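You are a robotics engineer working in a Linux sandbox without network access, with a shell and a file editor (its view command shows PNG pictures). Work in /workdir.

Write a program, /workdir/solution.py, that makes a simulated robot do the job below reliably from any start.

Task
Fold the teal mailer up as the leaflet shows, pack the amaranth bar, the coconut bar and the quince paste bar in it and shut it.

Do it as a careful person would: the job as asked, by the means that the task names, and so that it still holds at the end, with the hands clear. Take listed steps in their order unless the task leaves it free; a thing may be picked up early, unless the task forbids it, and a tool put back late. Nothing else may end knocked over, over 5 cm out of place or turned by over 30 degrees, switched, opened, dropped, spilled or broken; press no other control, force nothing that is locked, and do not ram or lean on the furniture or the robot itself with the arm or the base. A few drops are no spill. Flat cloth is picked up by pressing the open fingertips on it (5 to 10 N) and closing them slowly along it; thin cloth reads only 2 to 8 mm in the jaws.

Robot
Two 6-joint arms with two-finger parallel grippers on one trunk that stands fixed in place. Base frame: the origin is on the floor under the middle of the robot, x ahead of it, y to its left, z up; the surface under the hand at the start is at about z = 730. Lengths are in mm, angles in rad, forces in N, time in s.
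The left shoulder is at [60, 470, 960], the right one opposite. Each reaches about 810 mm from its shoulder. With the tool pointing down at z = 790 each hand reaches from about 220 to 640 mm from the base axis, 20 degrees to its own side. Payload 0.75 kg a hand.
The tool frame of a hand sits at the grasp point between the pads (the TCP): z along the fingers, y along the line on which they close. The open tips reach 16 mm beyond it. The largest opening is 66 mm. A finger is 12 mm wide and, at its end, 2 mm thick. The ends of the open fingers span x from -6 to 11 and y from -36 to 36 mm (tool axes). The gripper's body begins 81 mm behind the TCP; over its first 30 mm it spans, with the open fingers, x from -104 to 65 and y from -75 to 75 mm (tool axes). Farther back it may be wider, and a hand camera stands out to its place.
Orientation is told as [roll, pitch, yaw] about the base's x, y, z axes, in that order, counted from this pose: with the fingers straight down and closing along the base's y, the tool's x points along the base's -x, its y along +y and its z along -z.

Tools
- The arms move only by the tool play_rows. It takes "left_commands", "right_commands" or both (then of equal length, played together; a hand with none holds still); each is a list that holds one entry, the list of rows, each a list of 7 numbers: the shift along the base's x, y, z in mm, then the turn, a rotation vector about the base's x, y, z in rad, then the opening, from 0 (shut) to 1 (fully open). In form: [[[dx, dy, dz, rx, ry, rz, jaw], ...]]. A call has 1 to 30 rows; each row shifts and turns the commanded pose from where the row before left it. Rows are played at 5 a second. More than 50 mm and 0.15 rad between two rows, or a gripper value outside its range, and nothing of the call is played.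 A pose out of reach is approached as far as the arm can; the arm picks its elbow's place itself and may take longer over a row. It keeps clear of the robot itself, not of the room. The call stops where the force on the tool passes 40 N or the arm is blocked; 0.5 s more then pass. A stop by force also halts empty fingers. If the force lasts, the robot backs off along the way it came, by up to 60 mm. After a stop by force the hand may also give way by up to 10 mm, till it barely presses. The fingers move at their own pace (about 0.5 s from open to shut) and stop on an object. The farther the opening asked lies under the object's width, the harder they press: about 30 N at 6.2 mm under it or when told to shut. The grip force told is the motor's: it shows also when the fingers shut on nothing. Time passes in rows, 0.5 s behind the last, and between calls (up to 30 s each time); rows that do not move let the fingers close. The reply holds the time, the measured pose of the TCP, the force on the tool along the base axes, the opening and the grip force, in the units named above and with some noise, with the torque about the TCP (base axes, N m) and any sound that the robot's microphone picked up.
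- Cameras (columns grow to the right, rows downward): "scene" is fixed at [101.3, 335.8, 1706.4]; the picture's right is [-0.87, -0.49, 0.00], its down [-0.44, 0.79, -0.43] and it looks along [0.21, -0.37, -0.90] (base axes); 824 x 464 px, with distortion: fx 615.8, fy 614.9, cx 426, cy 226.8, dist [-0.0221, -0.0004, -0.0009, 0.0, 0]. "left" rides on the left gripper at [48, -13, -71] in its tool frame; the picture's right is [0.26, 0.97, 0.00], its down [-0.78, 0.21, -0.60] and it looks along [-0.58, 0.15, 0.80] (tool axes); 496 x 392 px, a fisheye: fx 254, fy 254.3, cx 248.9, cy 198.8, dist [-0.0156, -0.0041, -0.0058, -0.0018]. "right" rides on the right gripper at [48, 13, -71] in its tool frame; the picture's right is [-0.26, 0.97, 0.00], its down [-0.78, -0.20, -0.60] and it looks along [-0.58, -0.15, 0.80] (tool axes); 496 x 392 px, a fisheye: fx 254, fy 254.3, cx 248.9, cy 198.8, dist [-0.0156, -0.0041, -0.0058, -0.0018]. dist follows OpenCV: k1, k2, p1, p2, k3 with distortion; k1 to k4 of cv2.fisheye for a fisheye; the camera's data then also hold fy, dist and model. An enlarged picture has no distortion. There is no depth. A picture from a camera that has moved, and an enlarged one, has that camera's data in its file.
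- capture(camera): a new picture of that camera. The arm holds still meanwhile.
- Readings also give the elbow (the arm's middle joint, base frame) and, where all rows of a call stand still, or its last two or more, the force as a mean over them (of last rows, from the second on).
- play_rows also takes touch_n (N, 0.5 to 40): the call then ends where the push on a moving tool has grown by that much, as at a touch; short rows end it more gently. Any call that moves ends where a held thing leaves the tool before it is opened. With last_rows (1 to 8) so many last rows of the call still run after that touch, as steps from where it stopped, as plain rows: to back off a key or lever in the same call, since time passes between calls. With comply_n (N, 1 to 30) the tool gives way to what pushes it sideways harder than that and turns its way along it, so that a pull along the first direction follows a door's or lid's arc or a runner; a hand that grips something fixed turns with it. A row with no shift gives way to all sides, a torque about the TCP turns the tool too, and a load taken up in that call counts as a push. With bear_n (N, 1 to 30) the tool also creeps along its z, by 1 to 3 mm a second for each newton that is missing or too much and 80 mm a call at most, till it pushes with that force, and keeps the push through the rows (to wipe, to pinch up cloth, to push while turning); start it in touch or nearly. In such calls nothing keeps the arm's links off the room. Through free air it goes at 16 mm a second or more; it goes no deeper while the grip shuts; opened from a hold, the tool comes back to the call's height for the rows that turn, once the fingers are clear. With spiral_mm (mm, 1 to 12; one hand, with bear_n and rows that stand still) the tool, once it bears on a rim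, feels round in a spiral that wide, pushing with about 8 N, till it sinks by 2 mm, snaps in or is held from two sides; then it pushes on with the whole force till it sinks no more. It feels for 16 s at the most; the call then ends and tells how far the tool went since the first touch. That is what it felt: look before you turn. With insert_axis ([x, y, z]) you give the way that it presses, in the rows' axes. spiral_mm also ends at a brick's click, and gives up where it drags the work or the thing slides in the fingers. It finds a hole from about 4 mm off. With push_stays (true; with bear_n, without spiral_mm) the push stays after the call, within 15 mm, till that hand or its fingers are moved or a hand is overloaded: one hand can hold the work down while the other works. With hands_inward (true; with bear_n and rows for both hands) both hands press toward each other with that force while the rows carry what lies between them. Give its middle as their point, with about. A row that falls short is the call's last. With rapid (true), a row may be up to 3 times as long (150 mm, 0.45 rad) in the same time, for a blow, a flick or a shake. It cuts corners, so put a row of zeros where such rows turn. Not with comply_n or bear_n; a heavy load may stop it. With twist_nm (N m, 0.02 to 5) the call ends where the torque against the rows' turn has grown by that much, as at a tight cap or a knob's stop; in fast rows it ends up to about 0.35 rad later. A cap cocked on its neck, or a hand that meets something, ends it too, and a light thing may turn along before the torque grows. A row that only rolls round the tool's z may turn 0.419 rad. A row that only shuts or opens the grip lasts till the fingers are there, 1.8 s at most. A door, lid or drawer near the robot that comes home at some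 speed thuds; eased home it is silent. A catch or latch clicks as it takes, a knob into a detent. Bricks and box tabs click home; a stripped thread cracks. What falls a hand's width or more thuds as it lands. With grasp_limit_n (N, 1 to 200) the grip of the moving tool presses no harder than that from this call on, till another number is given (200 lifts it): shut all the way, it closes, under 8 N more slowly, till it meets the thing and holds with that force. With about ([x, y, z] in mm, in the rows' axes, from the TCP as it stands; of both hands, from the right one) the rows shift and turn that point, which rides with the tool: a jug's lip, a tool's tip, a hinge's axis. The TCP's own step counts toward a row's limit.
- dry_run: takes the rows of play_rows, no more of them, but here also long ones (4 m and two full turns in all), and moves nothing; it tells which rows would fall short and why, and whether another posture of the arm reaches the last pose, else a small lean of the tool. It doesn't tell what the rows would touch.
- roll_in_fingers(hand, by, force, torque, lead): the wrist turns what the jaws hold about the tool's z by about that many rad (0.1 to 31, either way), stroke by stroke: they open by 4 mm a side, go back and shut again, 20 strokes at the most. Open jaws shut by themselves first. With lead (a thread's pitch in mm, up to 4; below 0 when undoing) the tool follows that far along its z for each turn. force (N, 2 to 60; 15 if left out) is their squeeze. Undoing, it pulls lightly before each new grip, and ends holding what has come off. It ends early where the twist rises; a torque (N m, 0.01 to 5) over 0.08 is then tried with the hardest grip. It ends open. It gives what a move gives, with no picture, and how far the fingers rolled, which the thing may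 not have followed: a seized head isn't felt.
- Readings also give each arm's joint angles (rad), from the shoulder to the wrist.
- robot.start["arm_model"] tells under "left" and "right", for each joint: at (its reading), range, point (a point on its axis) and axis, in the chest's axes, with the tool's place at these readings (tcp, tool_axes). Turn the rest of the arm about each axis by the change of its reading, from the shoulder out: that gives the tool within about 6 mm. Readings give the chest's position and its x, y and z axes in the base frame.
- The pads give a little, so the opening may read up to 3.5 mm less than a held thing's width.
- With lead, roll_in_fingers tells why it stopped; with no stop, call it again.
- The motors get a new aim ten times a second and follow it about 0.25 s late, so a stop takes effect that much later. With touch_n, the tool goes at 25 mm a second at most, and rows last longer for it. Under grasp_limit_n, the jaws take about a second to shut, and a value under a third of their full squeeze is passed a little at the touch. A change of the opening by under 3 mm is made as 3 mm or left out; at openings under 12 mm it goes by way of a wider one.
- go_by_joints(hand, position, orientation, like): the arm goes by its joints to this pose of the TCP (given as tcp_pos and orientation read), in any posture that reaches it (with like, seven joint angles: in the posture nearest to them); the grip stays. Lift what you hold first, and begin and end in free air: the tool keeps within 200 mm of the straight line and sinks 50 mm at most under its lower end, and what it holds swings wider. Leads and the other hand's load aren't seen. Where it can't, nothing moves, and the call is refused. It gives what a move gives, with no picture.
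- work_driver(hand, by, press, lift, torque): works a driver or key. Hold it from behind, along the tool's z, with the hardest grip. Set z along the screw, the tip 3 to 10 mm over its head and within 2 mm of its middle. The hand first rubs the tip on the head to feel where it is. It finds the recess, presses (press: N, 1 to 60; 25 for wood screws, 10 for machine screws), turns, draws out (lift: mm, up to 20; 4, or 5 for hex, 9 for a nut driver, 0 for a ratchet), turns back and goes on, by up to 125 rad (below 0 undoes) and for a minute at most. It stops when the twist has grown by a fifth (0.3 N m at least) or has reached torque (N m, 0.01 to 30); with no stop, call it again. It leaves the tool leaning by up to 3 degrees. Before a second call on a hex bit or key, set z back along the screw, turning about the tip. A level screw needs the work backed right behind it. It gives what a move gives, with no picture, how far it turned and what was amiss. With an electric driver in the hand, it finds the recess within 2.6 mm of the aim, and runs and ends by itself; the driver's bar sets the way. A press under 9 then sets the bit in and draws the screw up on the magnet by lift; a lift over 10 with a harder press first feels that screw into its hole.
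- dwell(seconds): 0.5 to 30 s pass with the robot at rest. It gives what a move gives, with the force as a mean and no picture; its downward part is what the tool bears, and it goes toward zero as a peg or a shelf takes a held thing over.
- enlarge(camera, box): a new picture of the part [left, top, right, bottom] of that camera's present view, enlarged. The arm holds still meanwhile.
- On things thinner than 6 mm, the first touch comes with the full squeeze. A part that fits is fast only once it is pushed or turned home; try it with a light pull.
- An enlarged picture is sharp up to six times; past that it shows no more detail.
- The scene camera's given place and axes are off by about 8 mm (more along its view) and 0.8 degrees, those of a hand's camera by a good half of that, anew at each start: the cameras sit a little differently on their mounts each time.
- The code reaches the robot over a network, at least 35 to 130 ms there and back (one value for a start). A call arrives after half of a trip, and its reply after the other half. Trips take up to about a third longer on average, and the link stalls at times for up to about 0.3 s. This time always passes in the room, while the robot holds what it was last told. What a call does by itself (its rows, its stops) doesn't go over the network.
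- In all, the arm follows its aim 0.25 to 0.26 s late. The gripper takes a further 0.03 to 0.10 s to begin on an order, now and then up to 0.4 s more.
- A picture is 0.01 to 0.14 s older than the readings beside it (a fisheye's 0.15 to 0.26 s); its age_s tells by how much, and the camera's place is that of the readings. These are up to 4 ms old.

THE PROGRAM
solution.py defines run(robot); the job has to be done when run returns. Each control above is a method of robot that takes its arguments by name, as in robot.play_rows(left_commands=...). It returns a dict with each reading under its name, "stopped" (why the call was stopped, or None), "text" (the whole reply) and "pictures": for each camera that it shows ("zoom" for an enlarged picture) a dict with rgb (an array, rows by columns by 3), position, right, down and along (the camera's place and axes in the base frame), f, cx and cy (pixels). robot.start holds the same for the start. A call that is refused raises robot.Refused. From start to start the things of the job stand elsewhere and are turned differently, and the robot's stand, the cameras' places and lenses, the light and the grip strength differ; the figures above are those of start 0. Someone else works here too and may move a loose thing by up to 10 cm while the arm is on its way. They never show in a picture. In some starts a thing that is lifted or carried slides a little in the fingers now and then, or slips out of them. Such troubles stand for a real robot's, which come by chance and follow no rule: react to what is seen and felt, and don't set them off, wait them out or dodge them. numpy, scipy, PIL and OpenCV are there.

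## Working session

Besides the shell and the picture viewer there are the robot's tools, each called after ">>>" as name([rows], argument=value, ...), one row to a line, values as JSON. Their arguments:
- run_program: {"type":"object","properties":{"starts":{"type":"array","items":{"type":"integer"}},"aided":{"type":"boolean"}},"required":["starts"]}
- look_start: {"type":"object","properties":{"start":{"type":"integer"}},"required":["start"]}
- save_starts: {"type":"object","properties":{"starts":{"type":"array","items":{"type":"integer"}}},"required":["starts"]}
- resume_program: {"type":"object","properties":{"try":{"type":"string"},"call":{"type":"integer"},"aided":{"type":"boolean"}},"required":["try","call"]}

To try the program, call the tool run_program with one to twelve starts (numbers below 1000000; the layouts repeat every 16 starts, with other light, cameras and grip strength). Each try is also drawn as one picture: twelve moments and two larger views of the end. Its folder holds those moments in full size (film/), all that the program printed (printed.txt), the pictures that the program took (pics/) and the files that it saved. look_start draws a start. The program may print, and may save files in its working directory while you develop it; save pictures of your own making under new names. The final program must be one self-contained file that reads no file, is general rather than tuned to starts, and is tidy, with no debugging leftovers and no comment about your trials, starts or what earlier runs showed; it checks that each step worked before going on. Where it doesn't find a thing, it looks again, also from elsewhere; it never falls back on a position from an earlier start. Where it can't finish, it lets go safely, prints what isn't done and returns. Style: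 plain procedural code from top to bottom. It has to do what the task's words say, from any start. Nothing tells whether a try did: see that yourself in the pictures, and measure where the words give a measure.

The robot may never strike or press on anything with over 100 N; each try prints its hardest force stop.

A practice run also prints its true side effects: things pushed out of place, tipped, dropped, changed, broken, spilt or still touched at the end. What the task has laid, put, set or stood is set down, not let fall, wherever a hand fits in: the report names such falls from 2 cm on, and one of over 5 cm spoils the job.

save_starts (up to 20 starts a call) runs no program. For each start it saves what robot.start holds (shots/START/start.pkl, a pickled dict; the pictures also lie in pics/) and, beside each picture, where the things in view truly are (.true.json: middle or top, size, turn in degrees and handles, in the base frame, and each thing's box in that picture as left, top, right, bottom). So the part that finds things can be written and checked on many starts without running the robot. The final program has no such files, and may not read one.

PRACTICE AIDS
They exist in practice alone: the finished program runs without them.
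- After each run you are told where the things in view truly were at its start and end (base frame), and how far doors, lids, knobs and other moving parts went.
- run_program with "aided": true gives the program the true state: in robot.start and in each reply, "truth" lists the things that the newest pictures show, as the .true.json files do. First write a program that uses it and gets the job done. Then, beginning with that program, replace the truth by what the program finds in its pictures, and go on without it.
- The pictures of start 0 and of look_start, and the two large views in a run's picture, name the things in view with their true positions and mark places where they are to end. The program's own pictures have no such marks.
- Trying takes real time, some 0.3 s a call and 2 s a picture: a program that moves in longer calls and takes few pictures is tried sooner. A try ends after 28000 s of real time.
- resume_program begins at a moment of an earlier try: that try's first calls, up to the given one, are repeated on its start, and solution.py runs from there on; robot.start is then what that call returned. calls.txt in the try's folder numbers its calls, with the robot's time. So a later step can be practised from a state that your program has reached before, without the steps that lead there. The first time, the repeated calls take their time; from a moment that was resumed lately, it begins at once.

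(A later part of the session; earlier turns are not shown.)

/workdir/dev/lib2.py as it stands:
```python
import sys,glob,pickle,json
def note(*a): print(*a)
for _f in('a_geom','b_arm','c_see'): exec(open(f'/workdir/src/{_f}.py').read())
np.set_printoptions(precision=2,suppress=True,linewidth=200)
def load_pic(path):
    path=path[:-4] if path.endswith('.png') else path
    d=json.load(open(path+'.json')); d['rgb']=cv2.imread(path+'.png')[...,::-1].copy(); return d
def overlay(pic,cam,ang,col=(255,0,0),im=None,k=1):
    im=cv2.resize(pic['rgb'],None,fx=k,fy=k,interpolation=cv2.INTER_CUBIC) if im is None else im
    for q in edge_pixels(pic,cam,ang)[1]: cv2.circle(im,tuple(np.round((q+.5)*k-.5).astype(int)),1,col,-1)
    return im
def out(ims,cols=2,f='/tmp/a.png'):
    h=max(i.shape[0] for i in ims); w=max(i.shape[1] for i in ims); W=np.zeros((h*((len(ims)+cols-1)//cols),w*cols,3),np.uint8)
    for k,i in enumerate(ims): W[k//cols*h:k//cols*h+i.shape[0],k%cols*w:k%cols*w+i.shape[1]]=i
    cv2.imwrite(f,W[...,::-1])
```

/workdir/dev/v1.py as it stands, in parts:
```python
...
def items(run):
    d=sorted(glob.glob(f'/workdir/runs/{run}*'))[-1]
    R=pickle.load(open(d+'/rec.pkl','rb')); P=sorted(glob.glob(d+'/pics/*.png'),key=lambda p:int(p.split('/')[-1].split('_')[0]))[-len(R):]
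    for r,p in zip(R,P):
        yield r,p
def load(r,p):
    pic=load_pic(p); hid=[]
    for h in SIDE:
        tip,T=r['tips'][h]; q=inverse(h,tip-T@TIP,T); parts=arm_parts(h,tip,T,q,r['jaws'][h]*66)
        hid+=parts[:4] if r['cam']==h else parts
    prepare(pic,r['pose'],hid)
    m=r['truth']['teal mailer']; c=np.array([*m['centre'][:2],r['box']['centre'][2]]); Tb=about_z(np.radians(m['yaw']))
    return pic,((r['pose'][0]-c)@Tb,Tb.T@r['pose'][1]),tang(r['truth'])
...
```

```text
truly, at the end (base frame, mm): teal mailer middle [353.0, -95.0, 731.0], turned -106.0 degrees; amaranth bar middle [435.0, 161.0, 738.0], turned -10.0 degrees; teal mailer inside top [357.0, -96.0, 733.0], turned -106.0 degrees; coconut bar middle [302.0, 189.0, 738.0], turned 3.0 degrees; quince paste bar middle [572.0, 83.0, 738.0], turned -107.0 degrees; teal mailer left inner wall middle [401.0, 76.0, 731.0], turned to -0.0 degrees (shut 90.0, open 0.0); teal mailer left wall top middle [393.0, 45.0, 731.0], turned to -0.0 degrees (shut 90.0, open 0.0); teal mailer left outer wall middle [384.0, 14.0, 731.0], turned to -0.0 degrees (shut 90.0, open 0.0); teal mailer left back ear middle [458.0, -18.0, 731.0], turned to 0.0 degrees (shut 90.0, open 0.0); teal mailer left front ear middle [304.0, 25.0, 731.0], turned to -0.0 degrees (shut 90.0, open 0.0); folded t-shirt middle [383.0, -435.0, 761.0], turned -89.0 degrees; teal mailer right inner wall middle [306.0, -267.0, 731.0], turned to -0.0 degrees (shut 90.0, open 0.0); teal mailer left lid wing middle [533.0, -48.0, 731.0], turned to 0.0 degrees (shut 90.0, open 0.0); teal mailer right wall top middle [314.0, -236.0, 731.0], turned to -0.0 degrees (shut 90.0, open 0.0); folded t-shirt middle [375.0, -443.0, 740.0], turned -91.0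 degrees; teal mailer right back ear middle [402.0, -215.0, 731.0], turned to 0.0 degrees (shut 90.0, open 0.0)
truly, parts that move: teal mailer back wall turns from 90 (shut) to 0 (open) degrees: -0 at the start, -0 to -0 on the way, -0 at the end; teal mailer right back ear turns from 90 (shut) to 0 (open) degrees: 0 at the start, 0 to 0 on the way, 0 at the end; teal mailer left back ear turns from 90 (shut) to 0 (open) degrees: 0 at the start, 0 to 0 on the way, 0 at the end; teal mailer lid turns from 90 (shut) to 0 (open) degrees: -0 at the start, -0 to -0 on the way, -0 at the end; teal mailer right outer wall turns from 90 (shut) to 0 (open) degrees: -0 at the start, -0 to -0 on the way, -0 at the end; teal mailer left outer wall turns from 90 (shut) to 0 (open) degrees: -0 at the start, -0 to -0 on the way, -0 at the end; teal mailer front wall turns from 90 (shut) to 0 (open) degrees: 0 at the start, 0 to 0 on the way, 0 at the end; teal mailer right lid wing turns from 90 (shut) to 0 (open) degrees: 0 at the start, 0 to 0 on the way, 0 at the end

start 9: the program ran to its end; ended at 45 s after 28 calls; force stops 0; side effects: none; picture: runs/056_start9/film.png
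truly, at the start (base frame, mm): teal mailer middle [394.0, -193.0, 731.0], turned -84.0 degrees; amaranth bar middle [535.0, 47.0, 738.0], turned 80.0 degrees; teal mailer inside top [398.0, -193.0, 733.0], turned -84.0 degrees; coconut bar middle [418.0, 49.0, 738.0], turned -9.0 degrees; quince paste bar middle [642.0, 87.0, 738.0], turned 117.0 degrees; teal mailer right outer wall middle [406.0, -306.0, 731.0], turned to -0.0 degrees (shut 90.0, open 0.0); teal mailer right wall top middle [409.0, -338.0, 731.0], turned to -0.0 degrees (shut 90.0, open 0.0); teal mailer right back ear middle [484.0, -287.0, 731.0], turned to 0.0 degrees (shut 90.0, open 0.0); teal mailer right inner wall middle [413.0, -370.0, 731.0], turned to -0.0 degrees (shut 90.0, open 0.0); teal mailer right front ear middle [325.0, -304.0, 731.0], turned to -0.0 degrees (shut 90.0, open 0.0); teal mailer back wall middle [474.0, -185.0, 731.0], turned to -0.0 degrees (shut 90.0, open 0.0); folded t-shirt middle [433.0, -485.0, 761.0], turned -89.0 degrees; teal mailer left inner wall middle [375.0, -16.0, 731.0], turned to -0.0 degrees (shut 90.0, open 0.0); teal mailer front wall middle [314.0, -202.0, 731.0], turned to 0.0 degrees (shut 90.0, open 0.0); teal mailer right lid wing middle [563.0, -269.0, 731.0], turned to 0.0 degrees (shut 90.0, open 0.0); teal mailer left wall top middle [378.0, -48.0, 731.0], turned to -0.0 degrees (shut 90.0, open 0.0)
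truly, at the end (base frame, mm): teal mailer middle [394.0, -193.0, 731.0], turned -84.0 degrees; amaranth bar middle [535.0, 47.0, 738.0], turned 80.0 degrees; teal mailer inside top [398.0, -193.0, 733.0], turned -84.0 degrees; coconut bar middle [418.0, 49.0, 738.0], turned -9.0 degrees; quince paste bar middle [642.0, 87.0, 738.0], turned 117.0 degrees; teal mailer right front ear middle [325.0, -304.0, 731.0], turned to -0.0 degrees (shut 90.0, open 0.0); teal mailer right outer wall middle [406.0, -306.0, 731.0], turned to -0.0 degrees (shut 90.0, open 0.0); teal mailer right wall top middle [409.0, -338.0, 731.0], turned to -0.0 degrees (shut 90.0, open 0.0); teal mailer right inner wall middle [413.0, -370.0, 731.0], turned to -0.0 degrees (shut 90.0, open 0.0); teal mailer left lid wing middle [544.0, -83.0, 731.0], turned to 0.0 degrees (shut 90.0, open 0.0); teal mailer front wall middle [314.0, -202.0, 731.0], turned to 0.0 degrees (shut 90.0, open 0.0); teal mailer right back ear middle [484.0, -287.0, 731.0], turned to 0.0 degrees (shut 90.0, open 0.0); folded t-shirt middle [433.0, -485.0, 761.0], turned -89.0 degrees; teal mailer left back ear middle [462.0, -83.0, 731.0], turned to 0.0 degrees (shut 90.0, open 0.0); mailer leaflet middle [803.0, -68.0, 863.0], turned -92.0 degrees; folded t-shirt middle [425.0, -493.0, 740.0], turned -91.0 degrees
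truly, parts that move: teal mailer right outer wall turns from 90 (shut) to 0 (open) degrees: -0 at the start, -0 to -0 on the way, -0 at the end; teal mailer right wall top turns from 90 (shut) to 0 (open) degrees: -0 at the start, -0 to -0 on the way, -0 at the end; teal mailer right back ear turns from 90 (shut) to 0 (open) degrees: 0 at the start, 0 to 0 on the way, 0 at the end; teal mailer right inner wall turns from 90 (shut) to 0 (open) degrees: -0 at the start, -0 to -0 on the way, -0 at the end; teal mailer right front ear turns from 90 (shut) to 0 (open) degrees: -0 at the start, -0 to -0 on the way, -0 at the end; teal mailer back wall turns from 90 (shut) to 0 (open) degrees: -0 at the start, -0 to -0 on the way, -0 at the end; teal mailer left inner wall turns from 90 (shut) to 0 (open) degrees: -0 at the start, -0 to -0 on the way, -0 at the end; teal mailer front wall turns from 90 (shut) to 0 (open) degrees: 0 at the start, 0 to 0 on the way, 0 at the end

start 10: the program ran to its end; ended at 41 s after 28 calls; force stops 0; side effects: none; picture: runs/056_start10/film.png
truly, at the start (base frame, mm): teal mailer middle [424.0, -62.0, 731.0], turned 160.0 degrees; amaranth bar middle [550.0, 112.0, 738.0], turned -71.0 degrees; teal mailer inside top [423.0, -66.0, 733.0], turned 160.0 degrees; coconut bar middle [402.0, 129.0, 738.0], turned 141.0 degrees; quince paste bar middle [631.0, 82.0, 738.0], turned 107.0 degrees; teal mailer right back ear middle [301.0, -102.0, 731.0], turned to 0.0 degrees (shut 90.0, open 0.0); teal mailer back wall middle [397.0, -138.0, 731.0], turned to -0.0 degrees (shut 90.0, open 0.0); teal mailer right outer wall middle [318.0, -23.0, 731.0], turned to -0.0 degrees (shut 90.0, open 0.0);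 teal mailer right lid wing middle [281.0, -181.0, 731.0], turned to 0.0 degrees (shut 90.0, open 0.0); teal mailer right wall top middle [288.0, -12.0, 731.0], turned to -0.0 degrees (shut 90.0, open 0.0); teal mailer lid middle [369.0, -213.0, 731.0], turned to -0.0 degrees (shut 90.0, open 0.0); teal mailer right inner wall middle [258.0, -1.0, 731.0], turned to -0.0 degrees (shut 90.0, open 0.0); teal mailer right front ear middle [356.0, 48.0, 731.0], turned to -0.0 degrees (shut 90.0, open 0.0); teal mailer front wall middle [452.0, 14.0, 731.0], turned to 0.0 degrees (shut 90.0, open 0.0); teal mailer left back ear middle [493.0, -172.0, 731.0], turned to 0.0 degrees (shut 90.0, open 0.0); teal mailer tuck flap middle [343.0, -284.0, 731.0], turned to -0.0 degrees (shut 90.0, open 0.0)
truly, at the end (base frame, mm): teal mailer middle [424.0, -62.0, 731.0], turned 160.0 degrees; amaranth bar middle [550.0, 112.0, 738.0], turned -71.0 degrees; teal mailer inside top [423.0, -66.0, 733.0], turned 160.0 degrees; coconut bar middle [402.0, 129.0, 738.0], turned 141.0 degrees; quince paste bar middle [631.0, 82.0, 738.0], turned 107.0 degrees; teal mailer front wall middle [452.0, 14.0, 731.0], turned to 0.0 degrees (shut 90.0, open 0.0); teal mailer left front ear middle [548.0, -23.0, 731.0], turned to -0.0 degrees (shut 90.0, open 0.0); teal mailer right front ear middle [356.0, 48.0, 731.0], turned to -0.0 degrees (shut 90.0, open 0.0); teal mailer tuck flap middle [343.0, -284.0, 731.0], turned to -0.0 degrees (shut 90.0, open 0.0); teal mailer left outer wall middle [531.0, -101.0, 731.0], turned to -0.0 degrees (shut 90.0, open 0.0); teal mailer lid middle [369.0, -213.0, 731.0], turned to -0.0 degrees (shut 90.0, open 0.0); teal mailer left wall top middle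 [561.0, -112.0, 731.0], turned to -0.0 degrees (shut 90.0, open 0.0); folded t-shirt middle [383.0, -485.0, 761.0], turned -89.0 degrees; teal mailer left lid wing middle [457.0, -245.0, 731.0], turned to 0.0 degrees (shut 90.0, open 0.0); teal mailer left inner wall middle [591.0, -123.0, 731.0], turned to -0.0 degrees (shut 90.0, open 0.0); teal mailer right outer wall middle [318.0, -23.0, 731.0], turned to -0.0 degrees (shut 90.0, open 0.0)
truly, parts that move: teal mailer right back ear turns from 90 (shut) to 0 (open) degrees: 0 at the start, 0 to 0 on the way, 0 at the end; teal mailer back wall turns from 90 (shut) to 0 (open) degrees: -0 at the start, -0 to -0 on the way, -0 at the end; teal mailer right outer wall turns from 90 (shut) to 0 (open) degrees: -0 at the start, -0 to -0 on the way, -0 at the end; teal mailer right lid wing turns from 90 (shut) to 0 (open) degrees: 0 at the start, 0 to 0 on the way, 0 at the end; teal mailer right wall top turns from 90 (shut) to 0 (open) degrees: -0 at the start, -0 to -0 on the way, -0 at the end; teal mailer lid turns from 90 (shut) to 0 (open) degrees: -0 at the start, -0 to -0 on the way, -0 at the end; teal mailer right inner wall turns from 90 (shut) to 0 (open) degrees: -0 at the start, -0 to -0 on the way, -0 at the end; teal mailer right front ear turns from 90 (shut) to 0 (open) degrees: -0 at the start, -0 to -0 on the way, -0 at the end

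start 11: the program ran to its end; ended at 47 s after 30 calls; force stops 0; side effects: none; picture: runs/056_start11/film.png
truly, at the start (base frame, mm): teal mailer middle [365.0, -45.0, 731.0], turned -114.0 degrees; amaranth bar middle [546.0, 122.0, 738.0], turned -85.0 degrees; teal mailer inside top [369.0, -46.0, 733.0], turned -114.0 degrees; coconut bar middle [341.0, 176.0, 738.0], turned -9.0 degrees; quince paste bar middle [637.0, 127.0, 738.0], turned 133.0 degrees; teal mailer left inner wall middle [439.0, 117.0, 731.0], turned to -0.0 degrees (shut 90.0, open 0.0); teal mailer left wall top middle [426.0, 88.0, 731.0], turned to -0.0 degrees (shut 90.0, open 0.0); teal mailer left front ear middle [335.0, 81.0, 731.0], turned to -0.0 degrees (shut 90.0, open 0.0); teal mailer left outer wall middle [412.0, 58.0, 731.0], turned to -0.0 degrees (shut 90.0, open 0.0); teal mailer left back ear middle [480.0, 16.0, 731.0], turned to 0.0 degrees (shut 90.0, open 0.0); teal mailer right front ear middle [250.0, -105.0, 731.0], turned to -0.0 degrees (shut 90.0, open 0.0); teal mailer front wall middle [292.0, -11.0, 731.0], turned to 0.0 degrees (shut 90.0, open 0.0); teal mailer right outer wall middle [319.0, -148.0, 731.0], turned to -0.0 degrees (shut 90.0, open 0.0); teal mailer right wall top middle [305.0, -178.0, 731.0], turned to -0.0 degrees (shut 90.0, open 0.0); teal mailer right inner wall middle [292.0, -207.0, 731.0], turned to -0.0 degrees (shut 90.0, open 0.0); teal mailer right back ear middle [395.0, -171.0, 731.0], turned to 0.0 degrees (shut 90.0, open 0.0)
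truly, at the end (base frame, mm): teal mailer middle [365.0, -45.0, 731.0], turned -114.0 degrees; amaranth bar middle [546.0, 122.0, 738.0], turned -85.0 degrees; teal mailer inside top [369.0, -46.0, 733.0], turned -114.0 degrees; coconut bar middle [341.0, 176.0, 738.0], turned -9.0 degrees; quince paste bar middle [637.0, 127.0, 738.0], turned 133.0 degrees; teal mailer left inner wall middle [439.0, 117.0, 731.0], turned to -0.0 degrees (shut 90.0, open 0.0); teal mailer left wall top middle [426.0, 88.0, 731.0], turned to -0.0 degrees (shut 90.0, open 0.0); teal mailer left back ear middle [480.0, 16.0, 731.0], turned to 0.0 degrees (shut 90.0, open 0.0); teal mailer left lid wing middle [550.0, -26.0, 731.0], turned to 0.0 degrees (shut 90.0, open 0.0); teal mailer left outer wall middle [412.0, 58.0, 731.0], turned to -0.0 degrees (shut 90.0, open 0.0); folded t-shirt middle [433.0, -435.0, 761.0], turned -89.0 degrees; folded t-shirt middle [425.0, -443.0, 740.0], turned -91.0 degrees; teal mailer right inner wall middle [292.0, -207.0, 731.0], turned to -0.0 degrees (shut 90.0, open 0.0); mailer leaflet middle [828.0, 7.0, 863.0], turned -93.0 degrees; teal mailer right wall top middle [305.0, -178.0, 731.0], turned to -0.0 degrees (shut 90.0, open 0.0); teal mailer right back ear middle [395.0, -171.0, 731.0], turned to 0.0 degrees (shut 90.0, open 0.0)
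truly, parts that move: teal mailer left inner wall turns from 90 (shut) to 0 (open) degrees: -0 at the start, -0 to -0 on the way, -0 at the end; teal mailer left wall top turns from 90 (shut) to 0 (open) degrees: -0 at the start, -0 to -0 on the way, -0 at the end; teal mailer left front ear turns from 90 (shut) to 0 (open) degrees: -0 at the start, -0 to -0 on the way, -0 at the end; teal mailer left outer wall turns from 90 (shut) to 0 (open) degrees: -0 at the start, -0 to -0 on the way, -0 at the end; teal mailer left back ear turns from 90 (shut) to 0 (open) degrees: 0 at the start, 0 to 0 on the way, 0 at the end; teal mailer right front ear turns from 90 (shut) to 0 (open) degrees: -0 at the start, -0 to -0 on the way, -0 at the end; teal mailer front wall turns from 90 (shut) to 0 (open) degrees: 0 at the start, 0 to 0 on the way, 0 at the end; teal mailer right outer wall turns from 90 (shut) to 0 (open) degrees: -0 at the start, -0 to -0 on the way, -0 at the end

start 13: the program ran to its end; ended at 46 s after 30 calls; force stops 0; side effects: none; picture: runs/056_start13/film.png
truly, at the start (base frame, mm): teal mailer middle [391.0, -138.0, 731.0], turned -117.0 degrees; amaranth bar middle [449.0, 93.0, 738.0], turned 7.0 degrees; teal mailer inside top [394.0, -140.0, 733.0], turned -117.0 degrees; coconut bar middle [302.0, 123.0, 738.0], turned -92.0 degrees; quince paste bar middle [443.0, 161.0, 738.0], turned -13.0 degrees; teal mailer right back ear middle [415.0, -266.0, 731.0], turned to 0.0 degrees (shut 90.0, open 0.0); teal mailer back wall middle [463.0, -175.0, 731.0], turned to -0.0 degrees (shut 90.0, open 0.0); teal mailer right outer wall middle [340.0, -239.0, 731.0], turned to -0.0 degrees (shut 90.0, open 0.0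); teal mailer right wall top middle [325.0, -268.0, 731.0], turned to -0.0 degrees (shut 90.0, open 0.0); teal mailer right lid wing middle [492.0, -294.0, 731.0], turned to 0.0 degrees (shut 90.0, open 0.0); teal mailer right inner wall middle [310.0, -297.0, 731.0], turned to -0.0 degrees (shut 90.0, open 0.0); teal mailer lid middle [534.0, -211.0, 731.0], turned to -0.0 degrees (shut 90.0, open 0.0); teal mailer right front ear middle [274.0, -194.0, 731.0], turned to -0.0 degrees (shut 90.0, open 0.0); teal mailer front wall middle [319.0, -102.0, 731.0], turned to 0.0 degrees (shut 90.0, open 0.0); teal mailer left back ear middle [508.0, -83.0, 731.0], turned to 0.0 degrees (shut 90.0, open 0.0); teal mailer left outer wall middle [442.0, -38.0, 731.0], turned to -0.0 degrees (shut 90.0, open 0.0)
truly, at the end (base frame, mm): teal mailer middle [391.0, -138.0, 731.0], turned -117.0 degrees; amaranth bar middle [449.0, 93.0, 738.0], turned 7.0 degrees; teal mailer inside top [394.0, -140.0, 733.0], turned -117.0 degrees; coconut bar middle [302.0, 123.0, 738.0], turned -92.0 degrees; quince paste bar middle [443.0, 161.0, 738.0], turned -13.0 degrees; teal mailer left inner wall middle [471.0, 20.0, 731.0], turned to -0.0 degrees (shut 90.0, open 0.0); teal mailer left wall top middle [457.0, -8.0, 731.0], turned to -0.0 degrees (shut 90.0, open 0.0); teal mailer left front ear middle [366.0, -11.0, 731.0], turned to -0.0 degrees (shut 90.0, open 0.0); teal mailer left outer wall middle [442.0, -38.0, 731.0], turned to -0.0 degrees (shut 90.0, open 0.0); folded t-shirt middle [383.0, -435.0, 761.0], turned -89.0 degrees; teal mailer right inner wall middle [310.0, -297.0, 731.0], turned to -0.0 degrees (shut 90.0, open 0.0); teal mailer right wall top middle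 [325.0, -268.0, 731.0], turned to -0.0 degrees (shut 90.0, open 0.0); teal mailer right outer wall middle [340.0, -239.0, 731.0], turned to -0.0 degrees (shut 90.0, open 0.0); teal mailer right back ear middle [415.0, -266.0, 731.0], turned to 0.0 degrees (shut 90.0, open 0.0); folded t-shirt middle [375.0, -443.0, 740.0], turned -91.0 degrees; teal mailer left back ear middle [508.0, -83.0, 731.0], turned to 0.0 degrees (shut 90.0, open 0.0)
truly, parts that move: teal mailer right back ear turns from 90 (shut) to 0 (open) degrees: 0 at the start, 0 to 0 on the way, 0 at the end; teal mailer back wall turns from 90 (shut) to 0 (open) degrees: -0 at the start, -0 to -0 on the way, -0 at the end; teal mailer right outer wall turns from 90 (shut) to 0 (open) degrees: -0 at the start, -0 to -0 on the way, -0 at the end; teal mailer right wall top turns from 90 (shut) to 0 (open) degrees: -0 at the start, -0 to -0 on the way, -0 at the end; teal mailer right lid wing turns from 90 (shut) to 0 (open) degrees: 0 at the start, 0 to 0 on the way, 0 at the end; teal mailer right inner wall turns from 90 (shut) to 0 (open) degrees: -0 at the start, -0 to -0 on the way, -0 at the end; teal mailer lid turns from 90 (shut) to 0 (open) degrees: -0 at the start, -0 to -0 on the way, -0 at the end; teal mailer right front ear turns from 90 (shut) to 0 (open) degrees: -0 at the start, -0 to -0 on the way, -0 at the end

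start 14: the program ran to its end; ended at 46 s after 30 calls; force stops 0; side effects: none; picture: runs/056_start14/film.png
truly, at the start (base frame, mm): teal mailer middle [438.0, -93.0, 731.0], turned -130.0 degrees; amaranth bar middle [334.0, 78.0, 738.0], turned -100.0 degrees; teal mailer inside top [441.0, -96.0, 733.0], turned -130.0 degrees; coconut bar middle [259.0, 122.0, 738.0], turned 108.0 degrees; quince paste bar middle [597.0, 139.0, 738.0], turned 160.0 degrees; teal mailer right front ear middle [311.0, -120.0, 731.0], turned to -0.0 degrees (shut 90.0, open 0.0); teal mailer right outer wall middle [365.0, -180.0, 731.0], turned to -0.0 degrees (shut 90.0, open 0.0); teal mailer right wall top middle [344.0, -205.0, 731.0], turned to -0.0 degrees (shut 90.0, open 0.0); teal mailer right inner wall middle [323.0, -229.0, 731.0], turned to -0.0 degrees (shut 90.0, open 0.0); teal mailer front wall middle [376.0, -41.0, 731.0], turned to 0.0 degrees (shut 90.0, open 0.0); teal mailer right back ear middle [433.0, -223.0, 731.0], turned to 0.0 degrees (shut 90.0, open 0.0); teal mailer back wall middle [500.0, -146.0, 731.0], turned to -0.0 degrees (shut 90.0, open 0.0); teal mailer left front ear middle [443.0, 36.0, 731.0], turned to -0.0 degrees (shut 90.0, open 0.0); teal mailer right lid wing middle [500.0, -268.0, 731.0], turned to 0.0 degrees (shut 90.0, open 0.0); teal mailer left outer wall middle [511.0, -7.0, 731.0], turned to -0.0 degrees (shut 90.0, open 0.0); teal mailer lid middle [561.0, -197.0, 731.0], turned to -0.0 degrees (shut 90.0, open 0.0)
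truly, at the end (base frame, mm): teal mailer middle [438.0, -93.0, 731.0], turned -130.0 degrees; amaranth bar middle [334.0, 78.0, 738.0], turned -100.0 degrees; teal mailer inside top [441.0, -96.0, 733.0], turned -130.0 degrees; coconut bar middle [259.0, 122.0, 738.0], turned 108.0 degrees; quince paste bar middle [597.0, 139.0, 738.0], turned 160.0 degrees; teal mailer left inner wall middle [553.0, 42.0, 731.0], turned to -0.0 degrees (shut 90.0, open 0.0); teal mailer left wall top middle [532.0, 18.0, 731.0], turned to -0.0 degrees (shut 90.0, open 0.0); teal mailer left front ear middle [443.0, 36.0, 731.0], turned to -0.0 degrees (shut 90.0, open 0.0); teal mailer left outer wall middle [511.0, -7.0, 731.0], turned to -0.0 degrees (shut 90.0, open 0.0); teal mailer left back ear middle [565.0, -66.0, 731.0], turned to 0.0 degrees (shut 90.0, open 0.0); teal mailer right inner wall middle [323.0, -229.0, 731.0], turned to -0.0 degrees (shut 90.0, open 0.0); folded t-shirt middle [383.0, -485.0, 761.0], turned -89.0 degrees; teal mailer right wall top middle [344.0, -205.0, 731.0], turned to -0.0 degrees (shut 90.0, open 0.0); teal mailer right back ear middle [433.0, -223.0, 731.0], turned to 0.0 degrees (shut 90.0, open 0.0); teal mailer right outer wall middle [365.0, -180.0, 731.0], turned to -0.0 degrees (shut 90.0, open 0.0); teal mailer front wall middle [376.0, -41.0, 731.0], turned to 0.0 degrees (shut 90.0, open 0.0)
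truly, parts that move: teal mailer right front ear turns from 90 (shut) to 0 (open) degrees: -0 at the start, -0 to -0 on the way, -0 at the end; teal mailer right outer wall turns from 90 (shut) to 0 (open) degrees: -0 at the start, -0 to -0 on the way, -0 at the end; teal mailer right wall top turns from 90 (shut) to 0 (open) degrees: -0 at the start, -0 to -0 on the way, -0 at the end; teal mailer right inner wall turns from 90 (shut) to 0 (open) degrees: -0 at the start, -0 to -0 on the way, -0 at the end; teal mailer front wall turns from 90 (shut) to 0 (open) degrees: 0 at the start, 0 to 0 on the way, 0 at the end; teal mailer right back ear turns from 90 (shut) to 0 (open) degrees: 0 at the start, 0 to 0 on the way, 0 at the end; teal mailer back wall turns from 90 (shut) to 0 (open) degrees: -0 at the start, -0 to -0 on the way, -0 at the end; teal mailer left front ear turns from 90 (shut) to 0 (open) degrees: -0 at the start, -0 to -0 on the way, -0 at the end

start 7: the program ran to its end; ended at 46 s after 30 calls; force stops 0; side effects: none; picture: runs/056_start7/film.png
truly, at the start (base frame, mm): teal mailer middle [331.0, -114.0, 731.0], turned -60.0 degrees; amaranth bar middle [432.0, 159.0, 738.0], turned -179.0 degrees; teal mailer inside top [334.0, -112.0, 733.0], turned -60.0 degrees; coconut bar middle [312.0, 124.0, 738.0], turned -46.0 degrees; quince paste bar middle [577.0, 141.0, 738.0], turned -154.0 degrees; teal mailer back wall middle [401.0, -73.0, 731.0], turned to -0.0 degrees (shut 90.0, open 0.0); teal mailer front wall middle [261.0, -155.0, 731.0], turned to 0.0 degrees (shut 90.0, open 0.0); teal mailer left outer wall middle [274.0, -16.0, 731.0], turned to -0.0 degrees (shut 90.0, open 0.0); teal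 mailer left back ear middle [348.0, 14.0, 731.0], turned to 0.0 degrees (shut 90.0, open 0.0); teal mailer left front ear middle [211.0, -66.0, 731.0], turned to -0.0 degrees (shut 90.0, open 0.0); teal mailer left wall top middle [258.0, 12.0, 731.0], turned to -0.0 degrees (shut 90.0, open 0.0); teal mailer right outer wall middle [388.0, -212.0, 731.0], turned to -0.0 degrees (shut 90.0, open 0.0); teal mailer right back ear middle [451.0, -163.0, 731.0], turned to 0.0 degrees (shut 90.0, open 0.0); teal mailer right front ear middle [313.0, -243.0, 731.0], turned to -0.0 degrees (shut 90.0, open 0.0); teal mailer lid middle [470.0, -34.0, 731.0], turned to -0.0 degrees (shut 90.0, open 0.0); teal mailer left inner wall middle [241.0, 40.0, 731.0], turned to -0.0 degrees (shut 90.0, open 0.0)
truly, at the end (base frame, mm): teal mailer middle [331.0, -114.0, 731.0], turned -60.0 degrees; amaranth bar middle [432.0, 159.0, 738.0], turned -179.0 degrees; teal mailer inside top [334.0, -112.0, 733.0], turned -60.0 degrees; coconut bar middle [312.0, 124.0, 738.0], turned -46.0 degrees; quince paste bar middle [577.0, 141.0, 738.0], turned -154.0 degrees; teal mailer tuck flap middle [535.0, 4.0, 731.0], turned to -0.0 degrees (shut 90.0, open 0.0); teal mailer left lid wing middle [423.0, 47.0, 731.0], turned to 0.0 degrees (shut 90.0, open 0.0); teal mailer lid middle [470.0, -34.0, 731.0], turned to -0.0 degrees (shut 90.0, open 0.0); teal mailer left back ear middle [348.0, 14.0, 731.0], turned to 0.0 degrees (shut 90.0, open 0.0); folded t-shirt middle [383.0, -435.0, 761.0], turned -89.0 degrees; mailer leaflet middle [760.0, -24.0, 863.0], turned -89.0 degrees; teal mailer right lid wing middle [517.0, -114.0, 731.0], turned to 0.0 degrees (shut 90.0, open 0.0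); teal mailer back wall middle [401.0, -73.0, 731.0], turned to -0.0 degrees (shut 90.0, open 0.0); teal mailer right front ear middle [313.0, -243.0, 731.0], turned to -0.0 degrees (shut 90.0, open 0.0); teal mailer right inner wall middle [420.0, -268.0, 731.0], turned to -0.0 degrees (shut 90.0, open 0.0); teal mailer right wall top middle [404.0, -240.0, 731.0], turned to -0.0 degrees (shut 90.0, open 0.0)
truly, parts that move: teal mailer back wall turns from 90 (shut) to 0 (open) degrees: -0 at the start, -0 to -0 on the way, -0 at the end; teal mailer front wall turns from 90 (shut) to 0 (open) degrees: 0 at the start, 0 to 0 on the way, 0 at the end; teal mailer left outer wall turns from 90 (shut) to 0 (open) degrees: -0 at the start, -0 to -0 on the way, -0 at the end; teal mailer left back ear turns from 90 (shut) to 0 (open) degrees: 0 at the start, 0 to 0 on the way, 0 at the end; teal mailer left front ear turns from 90 (shut) to 0 (open) degrees: -0 at the start, -0 to -0 on the way, -0 at the end; teal mailer left wall top turns from 90 (shut) to 0 (open) degrees: -0 at the start, -0 to -0 on the way, -0 at the end; teal mailer right outer wall turns from 90 (shut) to 0 (open) degrees: -0 at the start, -0 to -0 on the way, -0 at the end; teal mailer right back ear turns from 90 (shut) to 0 (open) degrees: 0 at the start, 0 to 0 on the way, 0 at the end
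```

```bash
cd /workdir; for d in $(ls -d runs/* | tail -12); do echo $d; grep -v '^left\|^right\|CHECK' $d/log.txt | cut -c1-150 | awk '/^survey/{printf "%s/%.2f ", $3, $4; next} {print}'; done
```

```text
runs/056_start0
scene 0.9266360323245127 274 0.6342592592592593
186/0.89 160/0.94 137/0.93 185/0.96 168/0.94 132/0.92 [18 t=30] survey | est [237.9 -35.1] -93.3  | true [243.0, -29.0] -93.0 0 
coconut bar [345. 233. 738.] -76.0 0
amaranth bar [468. 235. 738.] 36.0 0
quince paste bar [437. 145. 738.] -8.0 0
runs/056_start1
scene 1.0476228462029356 387 0.9462102689486552
181/0.89 237/0.91 169/0.91 193/0.95 112/0.93 175/0.89 [18 t=30] survey | est [ 412.  -171.5] -143.9  | true [412.0, -172.0] -144.0 0 
coconut bar [298. 120. 738.] 11.0 0
amaranth bar [414.  87. 738.] -7.0 0
quince paste bar [559. 105. 738.] -37.0 12
runs/056_start10
scene 0.9912601303035118 353 0.9489247311827957
200/0.86 189/0.90 148/0.80 157/0.91 120/0.92 117/0.87 [18 t=29] survey | est [428.9 -63.4] 158.6  | true [424.0, -62.0] 160.0 0 
coconut bar [402. 129. 738.] 141.0 0
amaranth bar [550. 112. 738.] -71.0 12
quince paste bar [631.  82. 738.] 107.0 None
runs/056_start11
scene 1.1199968233799238 470 0.9038461538461539
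210/0.87 181/0.86 168/0.94 227/0.87 132/0.94 182/0.81 [18 t=30] survey | est [360.5 -51.7] -114.6  | true [365.0, -45.0] -114.0 0 
coconut bar [341. 176. 738.] -9.0 0
amaranth bar [546. 122. 738.] -85.0 12
quince paste bar [637. 127. 738.] 133.0 36
runs/056_start13
scene 1.1111817026683608 373 0.9419191919191919
201/0.85 173/0.88 134/0.86 180/0.92 130/0.94 150/0.86 [18 t=30] survey | est [ 394.2 -143.9] -118.0  | true [391.0, -138.0] -117.0 0 
coconut bar [302. 123. 738.] -92.0 0
amaranth bar [449.  93. 738.] 7.0 0
quince paste bar [443. 161. 738.] -13.0 0
runs/056_start14
scene 1.1276494023904382 486 0.9328214971209213
226/0.90 147/0.93 197/0.89 221/0.92 142/0.96 203/0.91 [18 t=30] survey | est [ 443.7 -100.2] -131.2  | true [438.0, -93.0] -130.0 0 
coconut bar [259. 122. 738.] 108.0 0
amaranth bar [334.  78. 738.] -100.0 0
quince paste bar [597. 139. 738.] 160.0 24
runs/056_start2
scene 1.165125916480714 493 0.8947368421052632
227/0.88 153/0.94 164/0.89 194/0.86 185/0.90 147/0.92 [18 t=30] survey | est [ 341.  -115.4] -56.3  | true [337.0, -115.0] -56.0 0 
coconut bar [301. 150. 738.] 9.0 0
amaranth bar [429. 137. 738.] 8.0 0
quince paste bar [605. 141. 738.] -95.0 None
runs/056_start3
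scene 1.1163621922160445 381 0.943069306930693
228/0.89 141/0.85 142/0.81 213/0.94 199/0.93 144/0.88 [18 t=30] survey | est [ 351.2 -110.7] -67.4  | true [349.0, -111.0] -68.0 0 
coconut bar [371. 143. 738.] 134.0 0
amaranth bar [469. 162. 738.] -83.0 0
quince paste bar [570. 154. 738.] 21.0 12
runs/056_start5
scene 1.1180267771756456 485 0.9048507462686567
246/0.85 155/0.94 179/0.87 200/0.90 153/0.85 134/0.94 [18 t=29] survey | est [ 344.1 -104.7] -55.6  | true [339.0, -106.0] -55.0 0 
coconut bar [284. 167. 738.] 32.0 0
amaranth bar [634. 163. 738.] -57.0 24
quince paste bar [518. 150. 738.] -32.0 0
runs/056_start7
scene 1.1407720529590046 419 0.9249448123620309
236/0.91 139/0.87 186/0.83 208/0.87 159/0.89 159/0.96 [18 t=30] survey | est [ 336.5 -110.3] -58.4  | true [331.0, -114.0] -60.0 0 
coconut bar [312. 124. 738.] -46.0 0
amaranth bar [432. 159. 738.] -179.0 0
quince paste bar [577. 141. 738.] -154.0 24
runs/056_start8
scene 0.4965927099841521 117 0.841726618705036
232/0.89 195/0.89 128/0.88 203/0.97 132/0.96 164/0.82 [18 t=30] survey | est [356.1 -97.7] -105.8  | true [353.0, -95.0] -106.0 0 
coconut bar [302. 189. 738.] 3.0 0
amaranth bar [435. 161. 738.] -10.0 0
quince paste bar [572.  83. 738.] -107.0 None
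runs/056_start9
scene 1.04647461403788 450 0.8928571428571429
222/0.89 198/0.90 195/0.93 177/0.87 123/0.89 138/0.93 [18 t=30] survey | est [ 398.7 -196.7] -83.5  | true [394.0, -193.0] -84.0 0 
coconut bar [418.  49. 738.] -9.0 0
amaranth bar [535.  47. 738.] 80.0 None
quince paste bar [642.  87. 738.] 117.0 48
```

```bash
cd /workdir; cat > dev/b0.py <<'E'
exec(open('/workdir/dev/v1.py').read().split("if __name__")[0])
ims=[]
for n in (0,1,2,3,5,7,8,9,10,11,13,14):
    L=[(r,p) for r,p in items(f'056_start{n}/'.rstrip('/')+'/.' ) ] if 0 else None
    d=f'/workdir/runs/056_start{n}'; R=pickle.load(open(d+'/rec.pkl','rb')); P=sorted(glob.glob(d+'/pics/*.png'))[-len(R):]
    L=[p for r,p in zip(R,P) if r['n']>18]
    ims.append(cv2.imread(L[int(sys.argv[1])])[:260,:,::-1])
out(ims,3)
E
python3 dev/b0.py 0
```

```text
(no output)
```

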